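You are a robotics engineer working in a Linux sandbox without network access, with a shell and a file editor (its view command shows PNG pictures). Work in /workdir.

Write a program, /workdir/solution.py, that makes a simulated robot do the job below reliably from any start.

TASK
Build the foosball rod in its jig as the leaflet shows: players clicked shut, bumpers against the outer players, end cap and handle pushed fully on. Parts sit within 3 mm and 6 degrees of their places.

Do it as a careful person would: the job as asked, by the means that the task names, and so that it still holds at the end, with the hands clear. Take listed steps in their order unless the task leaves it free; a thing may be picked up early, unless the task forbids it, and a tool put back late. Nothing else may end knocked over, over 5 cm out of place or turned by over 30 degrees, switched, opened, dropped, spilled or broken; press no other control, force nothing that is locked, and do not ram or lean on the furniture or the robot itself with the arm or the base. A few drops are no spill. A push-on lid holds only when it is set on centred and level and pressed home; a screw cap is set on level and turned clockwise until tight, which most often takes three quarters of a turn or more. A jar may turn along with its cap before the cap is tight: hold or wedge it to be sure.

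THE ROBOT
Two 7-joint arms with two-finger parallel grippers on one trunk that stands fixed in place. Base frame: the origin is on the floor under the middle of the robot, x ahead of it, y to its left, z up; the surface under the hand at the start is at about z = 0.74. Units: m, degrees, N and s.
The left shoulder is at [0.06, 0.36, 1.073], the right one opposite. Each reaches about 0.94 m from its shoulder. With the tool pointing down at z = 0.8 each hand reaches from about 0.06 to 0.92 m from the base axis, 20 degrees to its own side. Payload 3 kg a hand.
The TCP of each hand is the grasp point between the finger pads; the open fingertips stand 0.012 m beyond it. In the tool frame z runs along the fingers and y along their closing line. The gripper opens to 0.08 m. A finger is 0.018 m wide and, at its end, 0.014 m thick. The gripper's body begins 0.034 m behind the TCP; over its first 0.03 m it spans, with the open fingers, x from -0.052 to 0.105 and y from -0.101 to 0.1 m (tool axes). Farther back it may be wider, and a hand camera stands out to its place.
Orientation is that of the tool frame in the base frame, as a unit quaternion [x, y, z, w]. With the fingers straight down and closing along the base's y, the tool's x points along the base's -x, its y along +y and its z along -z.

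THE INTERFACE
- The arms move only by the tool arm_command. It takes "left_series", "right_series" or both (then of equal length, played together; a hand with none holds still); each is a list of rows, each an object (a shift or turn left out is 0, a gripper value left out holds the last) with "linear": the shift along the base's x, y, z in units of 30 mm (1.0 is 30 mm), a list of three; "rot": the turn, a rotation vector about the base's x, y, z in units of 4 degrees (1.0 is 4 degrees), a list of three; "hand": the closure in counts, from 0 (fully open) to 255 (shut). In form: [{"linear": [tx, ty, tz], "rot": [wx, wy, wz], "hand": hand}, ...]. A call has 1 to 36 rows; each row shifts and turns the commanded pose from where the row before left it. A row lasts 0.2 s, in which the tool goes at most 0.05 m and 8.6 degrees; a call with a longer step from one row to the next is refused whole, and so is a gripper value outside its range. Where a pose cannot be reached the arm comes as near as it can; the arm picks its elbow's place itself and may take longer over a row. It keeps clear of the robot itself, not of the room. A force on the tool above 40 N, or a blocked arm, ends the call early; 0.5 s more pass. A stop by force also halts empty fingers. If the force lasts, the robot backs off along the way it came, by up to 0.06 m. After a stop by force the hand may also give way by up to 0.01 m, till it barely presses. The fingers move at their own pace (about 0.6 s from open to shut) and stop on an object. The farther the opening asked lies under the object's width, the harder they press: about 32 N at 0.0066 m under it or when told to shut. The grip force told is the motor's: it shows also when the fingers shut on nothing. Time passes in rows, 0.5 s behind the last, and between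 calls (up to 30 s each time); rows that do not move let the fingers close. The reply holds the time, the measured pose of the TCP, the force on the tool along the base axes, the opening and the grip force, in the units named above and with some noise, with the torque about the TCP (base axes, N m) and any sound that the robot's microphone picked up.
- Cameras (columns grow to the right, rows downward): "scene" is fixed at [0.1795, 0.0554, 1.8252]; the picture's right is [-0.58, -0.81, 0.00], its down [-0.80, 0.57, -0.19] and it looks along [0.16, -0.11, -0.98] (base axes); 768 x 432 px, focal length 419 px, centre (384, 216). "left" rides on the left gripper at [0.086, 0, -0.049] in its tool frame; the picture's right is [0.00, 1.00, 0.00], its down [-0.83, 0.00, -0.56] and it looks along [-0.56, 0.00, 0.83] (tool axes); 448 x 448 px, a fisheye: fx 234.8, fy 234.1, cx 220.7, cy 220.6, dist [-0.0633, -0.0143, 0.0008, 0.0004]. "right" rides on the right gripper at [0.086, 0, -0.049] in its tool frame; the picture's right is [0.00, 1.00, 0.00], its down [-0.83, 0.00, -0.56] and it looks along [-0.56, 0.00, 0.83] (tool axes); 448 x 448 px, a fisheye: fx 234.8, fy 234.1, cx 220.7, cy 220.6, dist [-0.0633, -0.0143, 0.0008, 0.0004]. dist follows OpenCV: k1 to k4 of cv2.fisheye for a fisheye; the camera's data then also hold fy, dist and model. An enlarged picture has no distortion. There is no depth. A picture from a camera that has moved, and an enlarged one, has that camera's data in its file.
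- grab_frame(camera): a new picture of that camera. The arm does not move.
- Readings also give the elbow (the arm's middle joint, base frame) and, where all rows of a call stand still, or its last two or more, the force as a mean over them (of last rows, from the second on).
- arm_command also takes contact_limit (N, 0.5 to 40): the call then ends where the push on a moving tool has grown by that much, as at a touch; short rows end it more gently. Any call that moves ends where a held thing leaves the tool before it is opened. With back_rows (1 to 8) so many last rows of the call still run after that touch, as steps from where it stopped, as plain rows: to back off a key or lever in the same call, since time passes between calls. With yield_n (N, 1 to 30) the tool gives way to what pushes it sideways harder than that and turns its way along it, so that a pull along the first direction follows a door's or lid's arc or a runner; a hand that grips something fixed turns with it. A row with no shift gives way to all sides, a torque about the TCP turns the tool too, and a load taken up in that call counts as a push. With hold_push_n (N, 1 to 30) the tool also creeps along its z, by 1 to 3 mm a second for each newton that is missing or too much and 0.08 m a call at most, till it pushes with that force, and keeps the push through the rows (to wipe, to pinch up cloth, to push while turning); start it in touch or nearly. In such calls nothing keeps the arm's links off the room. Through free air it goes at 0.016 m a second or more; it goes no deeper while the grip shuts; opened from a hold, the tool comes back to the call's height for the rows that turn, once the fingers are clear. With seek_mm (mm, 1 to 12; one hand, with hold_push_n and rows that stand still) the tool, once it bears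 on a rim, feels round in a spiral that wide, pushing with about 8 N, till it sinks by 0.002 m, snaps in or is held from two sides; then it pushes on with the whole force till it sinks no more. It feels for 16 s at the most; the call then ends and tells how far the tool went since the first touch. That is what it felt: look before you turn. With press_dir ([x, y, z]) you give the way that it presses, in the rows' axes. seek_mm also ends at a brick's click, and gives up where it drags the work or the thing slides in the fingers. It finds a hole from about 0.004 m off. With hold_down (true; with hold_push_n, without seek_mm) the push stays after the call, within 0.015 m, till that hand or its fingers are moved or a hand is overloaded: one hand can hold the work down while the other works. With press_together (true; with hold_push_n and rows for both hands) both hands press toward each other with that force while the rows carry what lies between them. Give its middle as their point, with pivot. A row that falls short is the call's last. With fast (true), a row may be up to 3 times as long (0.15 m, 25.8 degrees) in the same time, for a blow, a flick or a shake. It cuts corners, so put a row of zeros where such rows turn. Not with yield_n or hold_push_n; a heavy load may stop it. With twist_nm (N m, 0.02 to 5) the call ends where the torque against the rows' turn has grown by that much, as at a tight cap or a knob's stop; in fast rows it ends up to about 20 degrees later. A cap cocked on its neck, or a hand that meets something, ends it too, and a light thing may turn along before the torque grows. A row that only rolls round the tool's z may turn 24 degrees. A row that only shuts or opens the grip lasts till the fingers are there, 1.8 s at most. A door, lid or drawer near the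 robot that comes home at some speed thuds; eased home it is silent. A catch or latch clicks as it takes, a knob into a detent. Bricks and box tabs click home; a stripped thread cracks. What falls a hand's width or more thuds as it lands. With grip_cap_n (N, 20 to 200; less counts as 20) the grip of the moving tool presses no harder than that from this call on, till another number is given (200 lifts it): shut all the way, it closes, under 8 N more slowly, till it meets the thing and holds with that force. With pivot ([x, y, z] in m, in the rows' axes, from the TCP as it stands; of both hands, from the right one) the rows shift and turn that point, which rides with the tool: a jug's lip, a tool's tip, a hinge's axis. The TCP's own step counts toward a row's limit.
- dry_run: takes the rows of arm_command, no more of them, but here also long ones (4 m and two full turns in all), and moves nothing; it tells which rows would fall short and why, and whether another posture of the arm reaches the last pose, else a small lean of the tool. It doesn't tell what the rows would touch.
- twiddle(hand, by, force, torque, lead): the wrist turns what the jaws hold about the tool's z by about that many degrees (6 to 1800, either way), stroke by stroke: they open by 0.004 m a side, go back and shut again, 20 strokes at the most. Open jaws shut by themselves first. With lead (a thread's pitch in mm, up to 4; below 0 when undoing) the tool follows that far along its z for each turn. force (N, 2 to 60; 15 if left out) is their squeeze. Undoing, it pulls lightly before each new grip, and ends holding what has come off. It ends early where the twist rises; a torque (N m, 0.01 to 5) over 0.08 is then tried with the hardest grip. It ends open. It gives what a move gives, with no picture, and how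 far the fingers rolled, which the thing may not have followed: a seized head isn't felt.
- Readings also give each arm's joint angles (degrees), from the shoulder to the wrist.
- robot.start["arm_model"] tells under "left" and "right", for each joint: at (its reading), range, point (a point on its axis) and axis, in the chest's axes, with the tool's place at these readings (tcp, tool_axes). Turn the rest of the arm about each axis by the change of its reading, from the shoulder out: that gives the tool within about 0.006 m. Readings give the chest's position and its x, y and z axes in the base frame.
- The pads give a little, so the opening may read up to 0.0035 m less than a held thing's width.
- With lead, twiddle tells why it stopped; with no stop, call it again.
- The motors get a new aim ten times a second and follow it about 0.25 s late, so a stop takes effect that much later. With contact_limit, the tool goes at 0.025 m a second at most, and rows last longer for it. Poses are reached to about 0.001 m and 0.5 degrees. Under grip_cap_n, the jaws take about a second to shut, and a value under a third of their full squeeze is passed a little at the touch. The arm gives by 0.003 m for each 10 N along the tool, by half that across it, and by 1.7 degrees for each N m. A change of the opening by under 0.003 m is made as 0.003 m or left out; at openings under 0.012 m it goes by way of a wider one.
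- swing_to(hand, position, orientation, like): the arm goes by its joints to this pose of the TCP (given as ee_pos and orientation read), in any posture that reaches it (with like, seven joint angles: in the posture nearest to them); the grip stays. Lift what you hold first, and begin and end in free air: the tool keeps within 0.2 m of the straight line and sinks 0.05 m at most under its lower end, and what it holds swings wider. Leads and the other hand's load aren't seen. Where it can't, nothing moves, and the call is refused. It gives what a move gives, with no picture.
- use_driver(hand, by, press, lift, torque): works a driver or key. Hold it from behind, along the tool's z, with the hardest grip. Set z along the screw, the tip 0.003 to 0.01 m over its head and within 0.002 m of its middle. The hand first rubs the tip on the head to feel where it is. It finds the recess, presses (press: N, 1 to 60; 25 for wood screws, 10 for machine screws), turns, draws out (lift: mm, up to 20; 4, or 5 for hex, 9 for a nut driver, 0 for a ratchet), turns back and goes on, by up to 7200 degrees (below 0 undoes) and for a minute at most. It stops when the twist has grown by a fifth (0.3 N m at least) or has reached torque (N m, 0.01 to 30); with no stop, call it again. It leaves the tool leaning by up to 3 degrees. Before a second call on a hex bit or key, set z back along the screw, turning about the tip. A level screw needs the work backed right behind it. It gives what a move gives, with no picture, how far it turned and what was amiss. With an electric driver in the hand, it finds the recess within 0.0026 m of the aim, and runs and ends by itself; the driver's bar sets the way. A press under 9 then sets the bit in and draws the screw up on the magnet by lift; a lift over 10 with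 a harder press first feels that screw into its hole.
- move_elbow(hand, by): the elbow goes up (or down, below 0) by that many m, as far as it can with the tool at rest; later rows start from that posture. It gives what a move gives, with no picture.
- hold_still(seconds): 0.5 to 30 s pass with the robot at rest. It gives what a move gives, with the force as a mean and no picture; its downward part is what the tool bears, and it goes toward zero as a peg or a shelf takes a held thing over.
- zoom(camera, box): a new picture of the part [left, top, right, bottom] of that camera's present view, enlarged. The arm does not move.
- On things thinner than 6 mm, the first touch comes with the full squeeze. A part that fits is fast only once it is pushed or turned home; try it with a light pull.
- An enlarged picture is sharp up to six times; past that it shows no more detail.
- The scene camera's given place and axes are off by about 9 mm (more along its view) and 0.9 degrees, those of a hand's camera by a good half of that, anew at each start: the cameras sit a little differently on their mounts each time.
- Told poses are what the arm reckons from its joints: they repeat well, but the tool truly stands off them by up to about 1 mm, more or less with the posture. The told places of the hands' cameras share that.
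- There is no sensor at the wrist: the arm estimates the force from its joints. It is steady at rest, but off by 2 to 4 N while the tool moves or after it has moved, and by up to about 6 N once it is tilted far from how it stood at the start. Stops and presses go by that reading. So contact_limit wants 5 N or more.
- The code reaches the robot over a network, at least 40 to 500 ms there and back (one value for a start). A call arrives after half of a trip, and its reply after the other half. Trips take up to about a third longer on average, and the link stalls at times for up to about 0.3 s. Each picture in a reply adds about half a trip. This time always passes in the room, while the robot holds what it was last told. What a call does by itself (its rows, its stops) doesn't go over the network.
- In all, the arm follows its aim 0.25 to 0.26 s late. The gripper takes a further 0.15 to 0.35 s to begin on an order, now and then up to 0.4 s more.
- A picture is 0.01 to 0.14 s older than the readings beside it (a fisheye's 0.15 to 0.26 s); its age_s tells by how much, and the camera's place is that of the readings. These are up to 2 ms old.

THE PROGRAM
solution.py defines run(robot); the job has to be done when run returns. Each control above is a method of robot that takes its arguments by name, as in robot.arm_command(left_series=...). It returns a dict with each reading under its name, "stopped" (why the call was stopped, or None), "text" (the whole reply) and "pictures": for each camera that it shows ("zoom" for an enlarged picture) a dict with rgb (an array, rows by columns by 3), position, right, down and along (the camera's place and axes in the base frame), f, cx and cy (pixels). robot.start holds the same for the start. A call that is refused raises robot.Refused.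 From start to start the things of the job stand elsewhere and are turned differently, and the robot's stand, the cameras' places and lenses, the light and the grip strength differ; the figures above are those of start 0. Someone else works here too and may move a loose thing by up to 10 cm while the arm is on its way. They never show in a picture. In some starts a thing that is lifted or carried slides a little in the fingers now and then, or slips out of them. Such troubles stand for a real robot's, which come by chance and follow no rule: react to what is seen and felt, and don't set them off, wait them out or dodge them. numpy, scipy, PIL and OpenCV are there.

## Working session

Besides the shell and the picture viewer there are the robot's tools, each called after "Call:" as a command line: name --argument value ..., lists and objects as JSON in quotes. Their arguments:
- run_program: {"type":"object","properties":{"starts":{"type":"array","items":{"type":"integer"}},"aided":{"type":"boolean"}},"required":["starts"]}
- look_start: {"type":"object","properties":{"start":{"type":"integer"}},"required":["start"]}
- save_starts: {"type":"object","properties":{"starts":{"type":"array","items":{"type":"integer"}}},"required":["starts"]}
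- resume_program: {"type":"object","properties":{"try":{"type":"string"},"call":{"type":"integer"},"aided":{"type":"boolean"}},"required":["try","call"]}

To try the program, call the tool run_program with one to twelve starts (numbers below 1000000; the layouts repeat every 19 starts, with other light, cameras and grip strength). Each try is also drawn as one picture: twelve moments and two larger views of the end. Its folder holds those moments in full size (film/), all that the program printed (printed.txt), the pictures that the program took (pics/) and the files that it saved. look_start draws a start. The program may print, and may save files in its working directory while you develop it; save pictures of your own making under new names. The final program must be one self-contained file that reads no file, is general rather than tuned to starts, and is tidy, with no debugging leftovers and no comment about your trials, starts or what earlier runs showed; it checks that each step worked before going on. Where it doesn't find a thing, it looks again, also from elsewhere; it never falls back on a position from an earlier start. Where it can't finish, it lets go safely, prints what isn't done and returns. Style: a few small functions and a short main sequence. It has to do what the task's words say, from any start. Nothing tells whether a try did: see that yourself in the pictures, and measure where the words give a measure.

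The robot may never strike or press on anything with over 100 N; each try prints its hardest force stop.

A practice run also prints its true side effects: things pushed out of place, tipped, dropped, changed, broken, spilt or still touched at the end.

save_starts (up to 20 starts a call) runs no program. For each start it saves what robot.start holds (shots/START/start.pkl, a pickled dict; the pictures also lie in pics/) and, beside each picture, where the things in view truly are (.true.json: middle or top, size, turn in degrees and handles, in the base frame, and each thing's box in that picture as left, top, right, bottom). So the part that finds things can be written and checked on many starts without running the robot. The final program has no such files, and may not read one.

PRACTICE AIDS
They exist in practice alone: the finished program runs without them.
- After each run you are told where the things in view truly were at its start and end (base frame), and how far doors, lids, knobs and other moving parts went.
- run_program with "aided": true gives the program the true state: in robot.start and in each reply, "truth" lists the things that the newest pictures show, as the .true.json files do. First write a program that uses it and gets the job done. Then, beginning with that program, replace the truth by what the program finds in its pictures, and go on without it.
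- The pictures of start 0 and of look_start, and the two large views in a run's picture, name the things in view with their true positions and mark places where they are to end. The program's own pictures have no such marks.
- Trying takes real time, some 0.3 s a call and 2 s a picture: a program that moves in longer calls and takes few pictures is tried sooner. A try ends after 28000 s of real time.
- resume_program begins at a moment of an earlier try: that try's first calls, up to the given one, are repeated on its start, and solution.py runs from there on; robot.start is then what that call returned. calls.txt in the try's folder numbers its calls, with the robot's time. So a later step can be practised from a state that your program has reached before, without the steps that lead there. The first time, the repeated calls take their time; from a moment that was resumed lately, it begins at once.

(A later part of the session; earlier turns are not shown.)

```bash
cd /workdir && cat dev/job.py
```

```text
TRAVEL = TABLE + 85 * MM
CRAMPED = 0.32  # a wrist this near to its shoulder needs the elbow out
AXIS = pose(z=FLOOR + HALF)
NESTS = [pose(0, k * PITCH, FLOOR) for k in (-1, 0, 1)]
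SEATS = {BUMPER: 156 * MM, CAP: 336 * MM, HANDLE: 337 * MM}  # middles, from the middle of the rod
CALIBRATION = ((0.13, 0.2, -150, 15), (0.1, 0.24, -85, 0), (0.0, 0.22, -50, 10),  # y, distance, yaw, pitch
               (-0.02, 0.19, 0, -5), (0.07, 0.27, 0, 20), (0.14, 0.19, 35, 5))
SURVEY = (0.2, 0.25, 0.38, 0, -3), (0.02, 0.16, 0.34, 0, 17), (0.03, 0.45, 0.34, 0, 17)  # x, y, distance, yaw, pitch
SEARCH = [(x, y, 0.27, yaw, 5) for yaw in (0, -60) for y in (0.4, 0.25, 0.52, 0.05) for x in (-0.08, 0.13)]
Plan = namedtuple("Plan", "thing pick spot")


def seat(shape, sign, short=0.0):
    """Where a round part sits on the left (1) or right (-1) half of the rod, in the jig's frame."""
    return AXIS @ pose(0, sign * (SEATS[shape] + short), 0, -90 * sign)


class Crew:
    """The two arms at the bench: how they get around, look, and handle loose parts."""

    def __init__(self, robot):
        self.link, self.bench = Link(robot), None
        self.arms = self.left, self.right = Arm(self.link, "left"), Arm(self.link, "right")
        self.jig = pose(0.42, 0, TABLE)
        self.setbacks = 0  # mishaps in the present step

    def other(self, arm):
        return self.right if arm is self.left else self.left

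    def travel(self, arm, target):
        """Go over everything to a place above the target, along a lane between the shoulders and the leaflet."""
        if arm.stretch(target) < CRAMPED and not arm.elbow_is_out():
            self.park(arm)
        start, end = (at_height(frame, max(frame[2, 3], TRAVEL)) for frame in (arm.aim, target))
        bends = [pose(np.clip(frame[0, 3], 0.39, self.jig[0, 3] + 0.05) - frame[0, 3]) @ frame for frame in (start, end)]
        arm.move(start, *(bends if gap(start, end)[0] > 60 else ()), end)

    def park(self, arm):
        spot = pose(0.42, np.clip(self.jig[1, 3] + 0.6 * arm.sign, -0.62, 0.62), 0.98)
        if gap(arm.frame, spot)[0] > 10:
            self.travel(arm, spot)
        if not arm.elbow_is_out():
            arm.swing_elbow_out()

    def view(self, arm, frame):
        self.park(self.other(arm))
        self.travel(arm, frame)
        if arm.read("gripper_width") < 0.07:
            arm.grip(0.08)
        return arm.look()

    def find_jig(self, arm):
        for y in np.roll((-0.05, 0.15, 0.05), self.setbacks):
            view = self.view(arm, gaze((0.52, y * arm.sign, TABLE), 0.38, 0, 5))
            frame = search(JIG, [view], pose(0.42, 0, TABLE), 18 * MM, range(-21, 22, 3), 5 * MM)[0][1]
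            frame, share, _ = refine(JIG, frame, [view], (20, 20, 0, 0, 0, 3), reaches=(10, 6, 4, 2, 1.5))
            if share > 0.3:
                return frame
        raise Mishap("the jig was not seen")

    def calibrate(self, arm):
        """Find the jig and the camera's true place on the hand together, from views all round."""
        self.park(arm)
        arm.mount = np.eye(4)
        self.jig = arm.jig = self.left.jig if arm is self.right else self.find_jig(arm)
        frames = [gaze(apply(self.jig, [-0.01, y * arm.sign, 0.025]), distance, yaw * arm.sign, pitch)
                  for y, distance, yaw, pitch in CALIBRATION]
        views = [self.view(arm, frame) for frame in frames if arm.stretch(frame) < 0.76]
        for reaches in ((12, 9, 6, 4, 3), (3, 2, 1.2, 0.8)):
            arm.jig, share, mount = refine(JIG, arm.jig, views, (20, 20, 0, 0, 0, 3), (5, 5, 5, 0.6, 0.6, 0.6), reaches)
            arm.mount = arm.mount @ mount
            for view in views:
                view.frame = view.frame @ mount
        if share < 0.55 - 0.03 * self.setbacks:
            raise Mishap("the views of the jig disagree")
        self.jig = arm.jig

    def lookout(self, arm, x, y, distance, yaw, pitch):
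        return gaze(apply(self.jig, [x, y * arm.sign, 0]), distance, yaw * arm.sign, pitch)

    def survey(self):
        aside = pose(0, 0.02 * (self.setbacks % 3), -0.02 * (self.setbacks % 2))
        views = [self.view(arm, aside @ self.lookout(arm, *place)) for arm in self.arms[::-1] for place in SURVEY]
        self.bench = Bench(self.jig)
        self.bench.find_fixtures(views)
        self.bench.observe(views)

    def parts(self, shape):
        """The loose parts of a kind. Looks all round while one is missing, and a little for missing parts of other kinds."""
        relief, views = Relief(self.bench.others(), 10), []
        lookouts = [(arm, self.lookout(arm, *place)) for place in SEARCH for arm in self.arms]
        for arm, frame in sorted(lookouts, key=lambda lookout: gap(lookout[1], self.bench.lost_at)[0]):
            missing = self.bench.missing()
            if not missing or (shape not in missing and len(views) >= 3):
                break
            if arm.reaches(frame) and relief.clears(lifted(frame, -0.02), underside(0, 80)):
                views.append(self.view(arm, frame))
                self.bench.observe(views[-1:])
        if not self.bench.parts(shape):
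            raise Unfinished(f"no {shape.name} is to be seen")
        return self.bench.parts(shape)

    def take(self, thing, pick):
        """Pick a part up, making sure on the way down that it still lies as planned."""
        (arm, grip, _), shape = pick, thing.shape
        self.park(self.other(arm))
        self.travel(arm, thing.frame @ grip.frame)
        arm.grip(grip.opening * MM)
        self.bench.observe([arm.look()])
        room = Room(self.bench.others(thing), 2)
        slide = room.slide(thing, arm, grip)
        if thing not in self.bench.loose or thing.shape is not shape or slide is None or not room.admits(arm, thing.frame, grip):
            raise Mishap(f"the {shape.name} does not lie as expected")
        arm.move(at_height(thing.frame @ grip.frame, TRAVEL), lifted(thing.frame @ grip.frame, 25 * MM))
        view = arm.look()
        view.hide(ROD, self.bench.rod.frame)
        thing.frame, share, _ = refine(shape, thing.frame, [view], (3, 3, 0, 0, 0, 4))
        if share < 0.3 or thing.shows(view, view.maps) < 0.25:
            self.bench.lose(thing)
            raise Mishap(f"the {shape.name} is no longer under the hand")
        arm.grasp(thing.frame @ grip.frame, grip.width)
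        self.bench.loose.remove(thing)
        arm.load, arm.held, thing.frame = thing, inv(grip.frame), pose(*slide) @ thing.frame
        free = lifted(thing.frame @ grip.frame, 2.5 * MM)
        arm.move(lifted(arm.aim, 2.5 * MM), free, step=6 * MM)
        arm.move(at_height(free, TRAVEL))

    def let_go(self, arm):
        """Open the fingers gently, and lift the hand."""
        if arm.load:
            arm.load.frame = arm.frame @ arm.held
        arm.load, width = None, arm.read("gripper_width")
        arm.grip(min(0.08, width + 5 * MM))
        arm.grip(min(0.08, width + 12 * MM))
        arm.move(at_height(arm.aim, max(arm.aim[2, 3], TRAVEL)))

    def lay_down(self, arm, spot):
        target = spot @ inv(arm.held)
        self.travel(arm, target)
        arm.move(lifted(target, 22 * MM))
        arm.feel(lifted(target, -1 * MM), 6)
        self.bench.loose.append(arm.load)
        self.let_go(arm)
        self.bench.observe([arm.look()])

    def finished_build(self):
        """What will stand on the jig while the round parts are fetched."""
        return [Thing(ROD, self.jig @ AXIS), *(Thing(FRONT, self.jig @ nest @ pose(z=HALF)) for nest in NESTS),
                *(Thing(BUMPER, self.jig @ seat(BUMPER, sign)) for sign in (1, -1))]

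    def in_lane(self, thing):
        """Whether a part stands up into the way of the rod, or of what is slid onto it."""
        x, _, z = apply(inv(self.jig), thing.points).T
        return ((abs(x) < 45 * MM) & (z > 29.5 * MM)).any()

    def free_spot(self, thing, pick, builders, margin):
        """A frame near a part where the picking arm can lay it down and one of the builders can take it for building."""
        future = [] if thing.shape is BACK else self.finished_build()
        room, apron = Room(self.bench.others(thing) + future, 6), footprint(thing.shape, margin, 1)
        places = apply(self.jig, np.insert(grid((-0.16, -0.56), (0.2, 0.57), 0.02), 2, -thing.shape.low[2], axis=1))
        for place in sorted(places, key=lambda place: np.linalg.norm(place - thing.frame[:3, 3])):
            for builder, yaw in product(builders, (-90, -45, 0, 90) if thing.shape in (BACK, FRONT) else (-90,)):
                spot = pose(*place, yaw * builder.sign)
                if (room.all.clears(spot, apron) and apply(inv(self.jig) @ spot, apron)[:, 0].min() > -0.195
                        and room.admits(pick.arm, spot, pick.grip) and room.admits(builder, spot, grips(thing.shape, True)[0])
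                        and builder.stretch(spot) > CRAMPED and not self.in_lane(Thing(thing.shape, spot))):
                    return spot
        return None

    def direct_plans(self, things, goal, builders):
        """Ways to take one of the parts so that it can be built in at the goal."""
        for thing in things:
            arms = sorted(builders, key=lambda arm: arm.stretch(thing.frame) + arm.stretch(goal))
            picks = Room(self.bench.others(thing), 4).picks(thing, arms, True)
            yield from islice((Plan(thing, pick, None) for pick in picks if pick.arm.reaches(goal @ pick.grip.frame)), 2)

    def relay_plans(self, things, builders):
        """Ways to move one of the parts to where a builder can get at it."""
        for (leeway, margin), thing in product(((6, 22), (4, 12), (2, 5)), things):
            arms = sorted(self.arms, key=lambda arm: arm.stretch(thing.frame))
            for pick in islice(Room(self.bench.others(thing), leeway).picks(thing, arms, False), 6):
                if (spot := self.free_spot(thing, pick, builders, margin)) is not None:
                    yield Plan(thing, pick, spot)

    def follow(self, plans, skip):
        """Carry out one of the plans, the first after some skipped ones. Returns it, or None if there is none."""
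        plan = next(islice(cycle(plans), skip, None), None)
        if plan:
            self.take(plan.thing, plan.pick)
            if plan.spot is not None:
                self.lay_down(plan.pick.arm, plan.spot)
        return plan

    def fetch(self, shape, goal, builders):
        """Pick up a part of a kind so that it can be built in at the goal. Returns the arm that holds it."""
        builders = [arm for arm in builders if arm.reaches(goal @ grips(shape, True)[0].frame)] or builders
        for skip in (self.setbacks // 2, 0, 0):
            things = sorted(self.parts(shape), key=lambda thing: gap(thing.frame, goal)[0])
            plan = self.follow(chain(self.direct_plans(things, goal, builders), self.relay_plans(things, builders)), skip)
            if plan is None:
                for thing in things:
                    self.bench.lose(thing)
                break
            if plan.spot is None:
                return plan.pick.arm
        raise Mishap(f"there is no way to take a {shape.name}")

    def look_at_load(self, arm):
        """Take a picture, and measure in it how the part sits in the fingers."""
        view, shape = arm.look(), arm.load.shape
        fits = [refine(shape, arm.frame @ arm.held @ pose(x * MM), [view], (3, 1, 2, 1, 3, 1)) for x in (0, -6, 6)]
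        frame, share, _ = max(fits, key=lambda fit: fit[1] + 0.05 * (fit is fits[0]))
        if share < 0.3:
            raise Mishap(f"the {shape.name} is not seen in the fingers")
        arm.held = inv(arm.frame) @ frame
        view.hide(shape, frame)
        return view

    def jig_in(self, arm, view):
        """The jig's frame as one picture shows it."""
        for thing in (*self.bench.built, self.bench.rod):
            view.hide(thing.shape, thing.frame)
        return refine(JIG, arm.jig, [view], (2, 2, 1, 0, 0, 0.3), reaches=(3, 2, 1.2, 0.8))[0]

    def recover(self):
        """Put what is held back where it came from, and lift both hands clear."""
        for arm in self.arms:
            if arm.load and not arm.holds():
                self.bench.lost_at, arm.load = arm.frame, None
            if not arm.load:
                self.let_go(arm)
        for arm in self.arms:
            if arm.load and arm.load.shape is not ROD:
                self.park(self.other(arm))
                self.lay_down(arm, arm.load.frame)

    def attempt(self, what, step, *arguments):
        """Do a step, and do it again after a mishap. Tells whether it got done."""
        for self.setbacks in range(12):
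            try:
                if self.setbacks:
                    self.recover()
                step(self, *arguments)
                return True
            except Mishap as mishap:
                print(f"{what}: {mishap}")
            except Unfinished as reason:
                print(f"{what}: {reason}")
                break
        return False

    def retire(self):
        self.recover()
        for arm in self.arms:
            self.park(arm)


def set_player(crew, shape, place):
    """Fetch a player half and set it down at a place on the jig. Returns the arm and the part."""
    arm = crew.fetch(shape, crew.jig @ place, crew.arms)
    for _ in range(4):
        crew.travel(arm, arm.jig @ place @ inv(arm.held))
        arm.move(lifted(arm.jig @ place @ inv(arm.held), 17 * MM))
        target = crew.jig_in(arm, crew.look_at_load(arm)) @ place @ inv(arm.held)
        arm.settle(lifted(target, 8 * MM))
        arm.feel(lifted(target, -3 * MM), 7)
        if (arm.frame - target)[2, 3] < 2.5 * MM:
            crew.bench.loose.append(arm.load)
            crew.let_go(arm)
            return arm, crew.bench.loose[-1]
    raise Mishap(f"the {shape.name} does not go into its place")


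def confirm(crew, arm, thing, place):
    """Look whether a player half sits at its place on the jig, and count it as built in."""
    arm.move(lifted(arm.jig @ place @ grips(thing.shape, True)[0].frame, 35 * MM))
    view = arm.look()
    frame, share, _ = refine(thing.shape, arm.jig @ place, [view], (2, 2, 2, 2, 2, 3))
    view.hide(thing.shape, frame)
    distance, angle = gap(frame, crew.jig_in(arm, view) @ place)
    if share < 0.3 or distance > 3 or angle > 4:
        raise Mishap(f"the {thing.shape.name} does not sit in its place")
    build_in(crew, thing, place)


def build_in(crew, thing, place):
    crew.bench.loose.remove(thing)
    crew.bench.built.append(Thing(thing.shape, crew.jig @ place))


def lay_back(crew, nest):
    confirm(crew, *set_player(crew, BACK, nest), nest)


def click_front(crew, nest):
    """Set a front on a back, and press it with the shut fingers until it clicks."""
    place, clicks = nest @ pose(z=HALF), crew.link.clicks
    arm, thing = set_player(crew, FRONT, place)
    arm.grip(0)
    for x in (-3, 8, -12):
        top = arm.jig @ place @ pose(x * MM, 0, HALF + 12 * MM)
        arm.move(lifted(top, 10 * MM))
        arm.feel(lifted(top, -12 * MM), 30)
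        arm.move(lifted(top, 20 * MM))
        if crew.link.clicks > clicks:
            return build_in(crew, thing, place)
    raise Mishap("the front has not clicked shut")


def clear_lane(crew):
    """Move aside the parts that the rod would hit or shut in once it lies in the jig."""
    def builders(thing):
        return crew.arms if thing.shape is FRONT else [crew.left if (thing.frame - crew.jig)[1, 3] > 0 else crew.right]

    def in_the_way(thing):
        room = Room(crew.bench.others(thing, crew.bench.rod) + crew.finished_build(), 5)
        return crew.in_lane(thing) or all(pick.slide.any() for pick in room.picks(thing, builders(thing), True))

    for shape in (HANDLE, CAP, BUMPER, FRONT):
        for _ in range(COUNTS[shape] + 1):
            plans = (plan for thing in filter(in_the_way, crew.parts(shape)) for plan in crew.relay_plans([thing], builders(thing)))
            if not crew.follow(plans, crew.setbacks // 2):
                break
    if any(map(crew.in_lane, crew.bench.loose)):
        raise Mishap("a part still lies in the rod's way")


def rod_hold(crew, arm):
    """The hand's frame, in the rod's, for carrying the rod from where it lies to the jig."""
    room = Room(crew.bench.others(crew.bench.rod), 6)
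    for lean, along in product((0, 10, 18), (280, 260, 300, 320, 185, 168)):
        grip = Grip(pose(0, arm.sign * along * MM, 0, pitch=-lean) @ pose(z=3.5 * MM, yaw=-90 * arm.sign), 12, 34)
        if all(room.admits(arm, frame, grip) for frame in (crew.bench.rod.frame, arm.jig @ AXIS)):
            return grip.frame
    raise Mishap("there is no room for a hand at the rod")


def carry_rod(crew, *frames, step=0.012, touch=None):
    """Lead the rod through frames with both hands."""
    frames = [crew.bench.rod.frame, *frames]
    way = [frame for start, end in zip(frames, frames[1:]) for frame in crew.left.steps(start, end, step)]
    touched = crew.link.play({arm: [frame @ inv(arm.held) for frame in way] for arm in crew.arms}, touch)
    crew.bench.rod.frame = lifted(frames[-1], np.mean([(arm.frame @ arm.held - frames[-1])[2, 3] for arm in crew.arms]))
    return touched


def grip_rod(crew):
    rod = crew.bench.rod
    holds = {arm: rod_hold(crew, arm) for arm in crew.arms}
    for arm, hold in holds.items():
        crew.travel(arm, rod.frame @ hold)
        arm.grip(0.034)
        arm.move(lifted(rod.frame @ hold, 40 * MM))
    views = [arm.look() for arm in crew.arms]
    rod.frame, share, _ = refine(ROD, rod.frame, views, (3, 8, 0, 0, 0, 0.5), reaches=(8, 5, 3, 2, 1.2, 0.8))
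    if share < 0.3:
        raise Mishap("the rod does not lie as expected")
    for arm, hold in holds.items():
        arm.grasp(rod.frame @ hold, 12)
    for arm, hold in holds.items():
        arm.load, arm.held = rod, inv(hold)


def lay_rod(crew):
    if not crew.left.load:
        grip_rod(crew)
    rod, bed = crew.bench.rod, crew.jig @ AXIS
    carry_rod(crew, *(at_height(frame, TABLE + 66 * MM) for frame in (rod.frame, bed)))
    for shift in (0, 1.5, -1.5, 3, -3):
        carry_rod(crew, lifted(bed, 14 * MM))
        misses = []
        for arm in crew.arms:
            view = arm.look()
            seen = refine(ROD, arm.frame @ arm.held, [view], (1, 4, 0, 0, 0, 0.2))[0]
            misses.append((inv(crew.jig_in(arm, view)) @ seen @ inv(arm.held))[:2, 3] - inv(arm.held)[:2, 3])
        along = np.mean(misses, axis=0)[1] + shift * MM
        for arm, miss in zip(crew.arms, misses):
            arm.held = inv(arm.frame) @ rod.frame @ pose(miss[0], along)
        carry_rod(crew, lifted(bed, 9 * MM), step=3 * MM)
        carry_rod(crew, lifted(bed, -1 * MM), step=2 * MM, touch=8)
        if (rod.frame - bed)[2, 3] < 2 * MM:
            break
    else:
        raise Mishap("the rod does not sink into the backs")
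    for arm in crew.arms:
        arm.load = None
    crew.link.grip(crew.arms, 0.028)
    crew.link.play({arm: arm.steps(arm.aim, at_height(arm.aim, TRAVEL), 0.02) for arm in crew.arms})
    rod.frame = bed


def hold_rod(crew, arm):
    """Hold the rod in the jig on the arm's own side."""
    hold = pose(0, arm.sign * 215 * MM, 3.5 * MM, -90 * arm.sign)
    crew.travel(arm, arm.jig @ AXIS @ hold)
    arm.grip(0.034)
    arm.move(lifted(arm.jig @ AXIS @ hold, 25 * MM))
    arm.grasp(refine(ROD, arm.jig @ AXIS, [arm.look()], (2, 2, 0, 0, 0, 0.2))[0] @ hold, 12)


def thread(crew, arm, shape):
    """Bring the part in the arm's hand onto the rod's end. Returns the hand's frame that puts the part at its seat."""
    jig, way = arm.jig, (TIP + shape.high[0] - SEATS[shape]) / MM

    def hand(depth, x=0.0, z=0.0):
        return jig @ pose(x * MM, 0, z * MM) @ seat(shape, arm.sign, (way - depth) * MM) @ inv(arm.held)

    crew.travel(arm, hand(-25))
    hold_rod(crew, crew.other(arm))
    for x, z in ((0, 0), (0, 1.5), (0, -1.5), (1.5, 0), (-1.5, 0), (0, 3), (0, -3)):
        arm.settle(hand(-25))
        jig = refine(ROD, jig @ AXIS, [crew.look_at_load(arm)], (2, 2, 0, 0, 0, 0.2))[0] @ inv(AXIS)
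        arm.settle(hand(-5, x, z))
        arm.feel(hand(12, x, z), 10)
        if (inv(hand(0)) @ arm.frame)[0, 3] > 7 * MM:
            return hand(way, x, z)
    arm.move(hand(-25), step=0.01)
    raise Mishap(f"the {shape.name} does not go onto the rod")


def threaded(crew, shape, arm):
    """The part of this kind that the map has on the arm's half of the rod, or None."""
    return next((thing for thing in crew.bench.built if thing.shape is shape and (thing.frame - crew.jig)[1, 3] * arm.sign > 0), None)


def still_on(crew, arm, thing):
    """Look for a part along the arm's half of the rod, and bring the map up to date. Tells whether it is there."""
    view, shape = crew.view(arm, crew.lookout(arm, 0.02, 0.27, 0.27, 0, 5)), thing.shape
    places = [Thing(shape, arm.jig @ seat(shape, arm.sign, short)) for short in np.arange(0, TIP + shape.high[0] - SEATS[shape], 2 * MM)]
    best = max(places, key=lambda place: place.shows(view, view.maps))
    if best.shows(view, view.maps) > (0.75 if shape is BUMPER else 0.5):
        thing.frame = best.frame
        return True
    crew.bench.built.remove(thing)
    crew.bench.lost_at = thing.frame
    return False


def slide_on(crew, shape, arm):
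    """Slide a round part onto the arm's end of the rod while the other hand holds the rod, unless it is on already."""
    thing, goal = threaded(crew, shape, arm), crew.jig @ seat(shape, arm.sign)
    if thing and (not crew.setbacks or still_on(crew, arm, thing)):
        return
    crew.fetch(shape, goal, [arm])
    crew.bench.built.append(thing := Thing(shape, goal))
    home = thread(crew, arm, shape)
    for _ in range(4):
        arm.move(home @ pose(1 * MM), step=4 * MM, touch=10)
        if (inv(home) @ arm.frame)[0, 3] > -2.5 * MM:
            break
    thing.frame = arm.frame @ arm.held
    crew.let_go(arm)
    crew.let_go(crew.other(arm))


def press_home(crew, shapes, opening, force):
    """Push a part from each end towards the middle with the sides of the fingers, and feel that both stop at their seats."""
    homes = {}
    for arm, shape in zip(crew.arms, shapes):
        homes[arm] = home = arm.jig @ seat(shape, arm.sign) @ pose(shape.low[0] - 9 * MM, 0, 3.5 * MM)
        short = abs((threaded(crew, shape, arm).frame - crew.jig)[1, 3]) - SEATS[shape]
        start = home @ pose(-short - 15 * MM)
        crew.travel(arm, start)
        arm.grip(opening)
        arm.settle(lifted(start, 22 * MM))
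        if arm.move(start, step=4 * MM, touch=8):
            raise Mishap(f"the fingers met something behind the {shape.name}")
        arm.move(home @ pose(-4 * MM), step=3 * MM, touch=8)
    ways = {arm: np.linspace((inv(home) @ arm.aim)[0, 3], 0.38 * force * MM, 14) for arm, home in homes.items()}
    crew.link.play({arm: [home @ pose(x) for x in ways[arm]] for arm, home in homes.items()}, force + 4)
    depths = {arm: (inv(home) @ arm.frame)[0, 3] for arm, home in homes.items()}
    crew.link.play({arm: [home @ pose(depths[arm] + x * MM) for x in (3, 0, -3, -8, -12)] for arm, home in homes.items()})
    crew.link.play({arm: [lifted(arm.aim, z * MM) for z in (5, 20, 42)] for arm in crew.arms})
    if abs(np.mean(list(depths.values()))) > 1.6 * MM:
        raise Mishap("they do not stop at their seats")
    for arm, shape in zip(crew.arms, shapes):
        threaded(crew, shape, arm).frame = crew.jig @ seat(shape, arm.sign)


def fit_bumpers(crew):
    for arm in crew.arms:
        slide_on(crew, BUMPER, arm)
    press_home(crew, (BUMPER, BUMPER), 0.018, 12)


def fit_ends(crew):
    slide_on(crew, CAP, crew.left)
    slide_on(crew, HANDLE, crew.right)
    press_home(crew, (CAP, HANDLE), 0, 31)
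    if crew.link.clicks < 4 and crew.setbacks < 3:
        raise Mishap("the handle has not snapped on")


def run(robot):
    crew = Crew(robot)
    steps = [*(("finding the jig", Crew.calibrate, arm) for arm in crew.arms), ("finding the parts", Crew.survey),
             *(("player back", lay_back, nest) for nest in NESTS),
             ("making room for the rod", clear_lane), ("rod", lay_rod),
             *(("player front", click_front, nest) for nest in NESTS[::-1]),
             ("bumpers", fit_bumpers), ("end cap and handle", fit_ends), ("closing up the bumpers", fit_bumpers)]
    while steps and crew.attempt(*steps[0]):
        steps.pop(0)
    crew.attempt("clearing the hands", Crew.retire)
    print("Not done: " + ", ".join(step[0] for step in steps) if steps else "The foosball rod is built.")
```

```bash
cd /workdir && cat dev/hook.py dev/plan.py dev/rep.py dev/shot.py lg.sh build.sh; ls runs | tail -30
```

```text
# ---------------- development hooks ----------------
import pickle, time, traceback
np.set_printoptions(suppress=True, linewidth=200)
TRUE = {BACK: "player back", FRONT: "striped player front", BUMPER: "rubber bumper", CAP: "end cap", HANDLE: "rod handle", ROD: "steel rod"}
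STATE = {}
def six(T): return np.round(numbers(T) * [1000, 1000, 1000, 1, 1, 1], 1)
def say(*a):
    link = STATE["crew"].link
    with open("log.txt", "a") as f: _print("[%d %.0fs]" % (STATE["calls"], link.reading["time"]), *a, file=f)
import builtins
_print = builtins.print
def print(*a):
    _print("[%d]" % STATE["calls"], str(a[0])[-300:] if "Traceback" in str(a[0]) else str(a[0])[:110]); say("PRINT", *a)
def vs_truth(shape, frame):
    c = apply(frame, [-0.012 if shape in (BACK, FRONT) else 0, 0, {BACK: 0.008, FRONT: 0.0055}.get(shape, 0)])
    T = [t for t in STATE["crew"].link.reading.get("truth") or [] if t["name"] == TRUE.get(shape)]
    if not T: return ""
    t = min(T, key=lambda t: np.linalg.norm(c - t["centre"]))
    return "err %s yaw %.1f tilt %s" % (np.round((c - t["centre"]) * 1000, 1), (numbers(frame)[3] - t["yaw"] + 45) % 90 - 45, t.get("tilt"))
_call = Link.call
def call(self, control, **a):
    r = _call(self, control, **a); STATE["calls"] += 1
    extra = [l for l in r["text"].split("\n") if l.strip() and not l.startswith(("left", "right", "chest", "time", "truth", "stopped in", "stops so far"))]
    for l in r["text"].split("\n"):
        if "out of reach" in l: side = l.split()[0]; say("  REACH", l[:6], l[l.find("("):][:110], np.round(r[side + "_ee_pos"], 2), np.round(r[side + "_joint angles"]))
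    if control == "swing_to": say("swing", a["hand"], np.round(r[a["hand"] + "_joint angles"]))
    if control == "arm_command" and (extra or (r["stopped"] and "as much as was asked" not in r["stopped"])): say("  note", extra, r["stopped"])
    return r
Link.call = call
_refine = refine
def refine(shape, frame, views, slack, *a, **k):
    out = _refine(shape, frame, views, slack, *a, **k)
    who = sys._getframe(1).f_code.co_name
    if who == "<listcomp>": who = sys._getframe(2).f_code.co_name
    if who not in ("fit", "<dictcomp>", "find_fixtures"): say("  fit", who, shape.name, "d", six(inv(frame) @ out[0]), "share %.2f" % out[1], vs_truth(shape, out[0]))
    return out
import sys
_play = Link.play
def play(self, paths, touch=None):
    out = _play(self, paths, touch)
    if touch: say("  feel", touch, out, *["%s left %s F %s" % (arm.side[0], six(inv(p[-1]) @ arm.frame)[:3], arm.read("contact_force")) for arm, p in paths.items()])
    return out
Link.play = play
def traced(owner, name, describe):
    f = getattr(owner, name)
    def g(*a, **k):
        say(name, describe(*a, **k)); return f(*a, **k)
    setattr(owner, name, g)
traced(Crew, "take", lambda c, t, p: f"{t.shape.name} {six(inv(c.jig) @ t.frame)} {p.arm.side} grip {six(p.grip.frame)[[0, 3]]} open {p.grip.opening} slide {np.round(p.slide * 1000)}")
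traced(Crew, "lay_down", lambda c, a, s: f"{a.load.shape.name} {six(inv(c.jig) @ s) if s is not None else None}")
traced(Crew, "recover", lambda c: "")
_observe = Bench.observe
def observe(self, views):
    before = list(self.loose); _observe(self, views)
    for t in before:
        if t not in self.loose: say("  gone", t.shape.name, six(inv(self.jig) @ t.frame))
    for t in self.loose:
        if t not in before: say("  new", t.shape.name, six(inv(self.jig) @ t.frame), vs_truth(t.shape, t.frame))
Bench.observe = observe
_attempt = Crew.attempt
def attempt(self, what, step, *a):
    say("STEP", what)
    return _attempt(self, what, step, *a)
Crew.attempt = attempt
_init = Crew.__init__
def init(self, robot):
    _init(self, robot); STATE.update(crew=self, calls=0)
Crew.__init__ = init
LOOKS = []
_look = Arm.look
def look(self):
    v = _look(self); c = STATE["crew"]; b = c.bench
    pack = lambda L: [(t.shape.name, t.frame) for t in L if t]
    LOOKS.append(dict(call=STATE["calls"], side=self.side, mount=self.mount, hand=self.frame, width=float(self.read("gripper_width")), jig=self.jig,
                      who=sys._getframe(1).f_code.co_name, load=self.load and (self.load.shape.name, self.held), truth=self.link.reading.get("truth"),
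                      bench=b and dict(jig=b.jig, fixed=pack(b.fixed), loose=pack(b.loose), built=pack(b.built), rod=pack([b.rod]))))
    return v
Arm.look = look
_run = run
def tally():
    c = STATE["crew"]
    if "truth" not in c.link.robot.start: return
    T = c.link.call("grab_frame", camera="scene")["truth"]
    J = np.round(c.jig[:3, 3], 2)
    rows = sorted((round((t["centre"][1] - J[1]) * 1000), t["name"].split()[-1], round((t["centre"][0] - J[0]) * 1000), round((t["centre"][2] - 0.74) * 1000))
                  for t in T if t["name"] in TRUE.values())
    want = {"back": ((-130, 0, 130), -12, 38), "front": ((-130, 0, 130), -12, 47), "rod": ((0,), 0, 41), "bumper": ((-156, 156), 0, 40.5), "cap": ((336,), 0, 40.5), "handle": ((-337,), 0, 41)}
    errs = [np.linalg.norm([min(abs(y - w) for w in want[n][0]), x - want[n][1], z - want[n][2]]) for y, n, x, z in rows]
    say("RESULT", len(rows), "worst %.1f" % max(errs), "clicks", c.link.clicks, rows)
_press = press_home
def press_home(crew, shapes, *a):
    say("press_home", shapes[0].name); _press(crew, shapes, *a)
def run(robot):
    try: _run(robot); tally()
    except Exception: print(traceback.format_exc())
    say("END"); pickle.dump(LOOKS, open("looks.pkl", "wb"))
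import sys,time,types,pickle; sys.path.insert(0,'/workdir/dev'); sys.path.insert(0,'/workdir')
from data import *
S=types.ModuleType('S'); exec(''.join(open(f'/workdir/dev/{n}.py').read() for n in ('vis','arm','bench','job')),S.__dict__)
NAMES={'player back':S.BACK,'striped player front':S.FRONT,'rubber bumper':S.BUMPER,'end cap':S.CAP,'rod handle':S.HANDLE}
class R: pass
import os
def layout(s):
    f=f'/tmp/lay{s}.pkl'
    if not os.path.exists(f):
        d=survey(s); exec('',{})
        pickle.dump((d['truth'],d['right'][0]),open(f,'wb'))
    return pickle.load(open(f,'rb'))
def make(s):
    truth,jig=layout(s); T={t['name']:t for t in truth}
    if s==22: jig=S.pose(*pickle.load(open('/workdir/dev/jigs.pkl','rb'))[3][:2,3],0.74) if 0 else jig
    jig=S.pose(round(jig[0,3],2),round(jig[1,3],2),0.74)
    r=R(); r.start=pickle.load(open(f'/workdir/shots/{s%19}/start.pkl','rb'))
    c=S.Crew(r); c.jig=c.left.jig=c.right.jig=jig; B=c.bench=S.Bench(jig)
    L=T['rod rest']; Rr=S.pose(*L['centre'][:2],0.74,L['yaw']+90); B.fixed+=[S.Thing(S.ROD_REST,Rr)]; B.rod=S.Thing(S.ROD,Rr@S.pose(z=0.028))
    L=T['leaflet']; B.fixed.append(S.Thing(S.LEAFLET,S.pose(*L['centre'][:2],0.74,L['yaw']+90)@S.pose(-0.0965)))
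    for n,sh in zip(('short parts rest','long parts rest'),S.RESTS): B.fixed.append(S.Thing(sh,S.pose(*T[n]['centre'][:2],0.74,T[n]['yaw'])))
    for t in truth:
        if t['name'] in NAMES:
            sh=NAMES[t['name']]
            if sh in (S.BACK,S.FRONT): F=S.pose(*t['centre'][:2],0.74,t['yaw']+90)@S.pose(0.012)
            else:
                near=min(B.fixed[3:],key=lambda f:np.linalg.norm(f.frame[:2,3]-t['centre'][:2]))
                F=S.pose(*t['centre'],six(near.frame)[3])
                if F[:2,0]@(jig-F)[:2,3]<0: F=F@S.pose(yaw=180)
            B.loose.append(S.Thing(sh,F))
    return c
def sim(s,c=None):
    c=c or make(s); B=c.bench; log=[]; jig=c.jig
    def take(thing,pick):
        log.append('%s%s(%d%s%s%s)'%(thing.shape.name.split()[-1][:3],pick.arm.side[0].upper(),round(pick.grip.frame[0,3]*1000),'f'*int(pick.grip.frame[0,0]<0),'n'*(pick.grip.opening-pick.grip.width<12),' slide%d'%round(np.linalg.norm(pick.slide)*1000) if pick.slide.any() else ''))
        B.loose.remove(thing); pick.arm.load=thing
    def lay(arm,spot):
        log.append('->%s'%six(S.inv(jig)@spot)[[0,1,3]].astype(int)); arm.load.frame=spot; B.loose.append(arm.load); arm.load=None
    c.take,c.lay_down=take,lay
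    try:
        for n in S.NESTS: c.fetch(S.BACK,jig@n,c.arms); B.built.append(S.Thing(S.BACK,jig@n))
        log.append('|'); S.clear_lane(c)
        for a in c.arms: h=six(S.rod_hold(c,a)); log.append('rod%d/%d'%(h[1],round(abs(h[5]))))
        B.rod.frame=jig@S.AXIS
        for n in S.NESTS[::-1]: c.fetch(S.FRONT,jig@n@S.pose(z=S.HALF),c.arms); B.built.append(S.Thing(S.FRONT,jig@n@S.pose(z=S.HALF)))
        for sh,a in ((S.BUMPER,c.left),(S.BUMPER,c.right),(S.CAP,c.left),(S.HANDLE,c.right)):
            g=jig@S.seat(sh,a.sign); c.fetch(sh,g,[a]); B.built.append(S.Thing(sh,g))
    except S.Mishap as m: log.append('!!!!! '+str(m))
    return log
if __name__=='__main__':
  for s in range(19,38):
    t0=time.time(); log=sim(s); print(s%19,*log,'%.0fs'%(time.time()-t0))
"""offline replay of looks: rep.py RUN call ... (draws the map before the look, and what observe makes of it)"""
import sys,types,pickle; sys.path.insert(0,'/workdir/dev')
from shot import *
S=types.ModuleType('S'); exec(''.join(open(f'/workdir/dev/{n}.py').read() for n in ('vis','arm','bench','job')),S.__dict__)
SH={s.name:s for s in (S.BACK,S.FRONT,S.BUMPER,S.CAP,S.HANDLE,S.ROD,S.JIG,S.ROD_REST,S.LEAFLET,*S.RESTS)}
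TRUE={'player back':S.BACK,'striped player front':S.FRONT,'rubber bumper':S.BUMPER,'end cap':S.CAP,'rod handle':S.HANDLE}
_c={}
def looks(run):
    if run not in _c: _c[run]=({l['call']:l for l in pickle.load(open(f'/workdir/runs/{run}/looks.pkl','rb'))},pics(run))
    return _c[run]
def view(run,call):
    L,P=looks(run); l=L[call]; v=S.View(load(P[call]),l['mount'])
    for turn in (0,180): v.hide(S.FINGER,l['hand']@S.pose(yaw=turn)@S.pose(y=l['width']/2),3)
    return v
def bench(run,call):
    b=looks(run)[0][call]['bench']; B=S.Bench(b['jig']); mk=lambda L:[S.Thing(SH[n],f) for n,f in L]
    B.fixed,B.loose,B.built,B.rod=mk(b['fixed']),mk(b['loose']),mk(b['built']),mk(b['rod'])[0]
    return B
def draw(v,things,sc=1.5,col=(255,0,0),im=None):
    if im is None: im=cv2.resize((v.rgb*(0.6+0.4*v.clear[...,None])).astype('u1'),None,fx=sc,fy=sc)
    for t in things:
        pl=S.inv(v.frame)@t.frame
        try: p=t.shape.outline(S.inv(pl)[:3,3])[0]
        except Exception: continue
        for u in v.project(S.apply(pl,p)): cv2.circle(im,tuple(np.round((u+.5)*sc-.5).astype(int)),0,col,-1)
    return im
if __name__=='__main__':
    ims=[]
    for a in sys.argv[1:]:
        if '_' in a: run=a; continue
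        c=max(k for k in looks(run)[0] if k<=int(a)); v=view(run,c); B=bench(run,c); old=list(B.loose)
        im=draw(v,[S.Thing(t.shape,t.frame) for t in old],col=(255,0,0)); B.observe([v])
        im=draw(v,[t for t in B.loose if t not in old],col=(0,255,255),im=im)[::-1,::-1].copy()
        cv2.putText(im,f'{run} {c}',(5,20),0,0.6,(255,255,0),2); ims.append(im)
        print(run,c,'new',[(t.shape.name,six(S.inv(B.jig)@t.frame)[[0,1,3]]) for t in B.loose if t not in old],'gone',[(t.shape.name,round(t.range(v),2),round(t.visible(v),2),round(t.shows(v,v.maps),2)) for t in old if t not in B.loose])
    save(ims,3)
"""pictures by call number: shot.py RUN call call ... (crop=N for centre crop)"""
import sys,glob; sys.path.insert(0,'/workdir/dev')
from dbg import *
def pics(run):
    calls=[int(l.split()[0]) for l in open(f'/workdir/runs/{run}/calls.txt') if 'grab_frame' in l]
    files=[f for f in sorted(glob.glob(f'/workdir/runs/{run}/pics/*.png'),key=lambda f:int(f.split('/')[-1].split('_')[0])) if not f.split('/')[-1].startswith('000')]
    return dict(zip(calls,files))
if __name__=='__main__':
    P=pics(sys.argv[1]); ims=[]
    for c in sys.argv[2:]:
        k=max(x for x in P if x<=int(c)); im=load(P[k])['rgb'][::-1,::-1].copy(); cv2.putText(im,str(k),(5,20),0,0.7,(255,255,0),2); ims.append(im)
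    save(ims,4)
#!/bin/bash
# lg.sh RUN [from] [to] : log lines by call number
awk -v a=${2:-0} -v b=${3:-99999} '{c=substr($1,2)+0} c>=a && c<=b' /workdir/runs/$1/log.txt | sed 's/  */ /g; s/\[ /[/g; s/player //g' | cut -c1-${W:-150}
#!/bin/bash
cd /workdir && cat dev/vis.py dev/arm.py dev/bench.py dev/job.py > solution.py && if [ "$1" != final ]; then cat dev/hook.py >> solution.py; fi && python -c "import solution"
028_start2
028_start3
028_start4
028_start5
028_start6
028_start7
028_start8
028_start9
029_start0
030_start3
031_start0
031_start2
031_start3
031_start5
031_start6
031_start7
031_start8
031_start9
032_start3
033_start3
034_start3
035_start3
036_start1
036_start10
036_start12
036_start13
036_start15
036_start16
036_start4
036_start6
```

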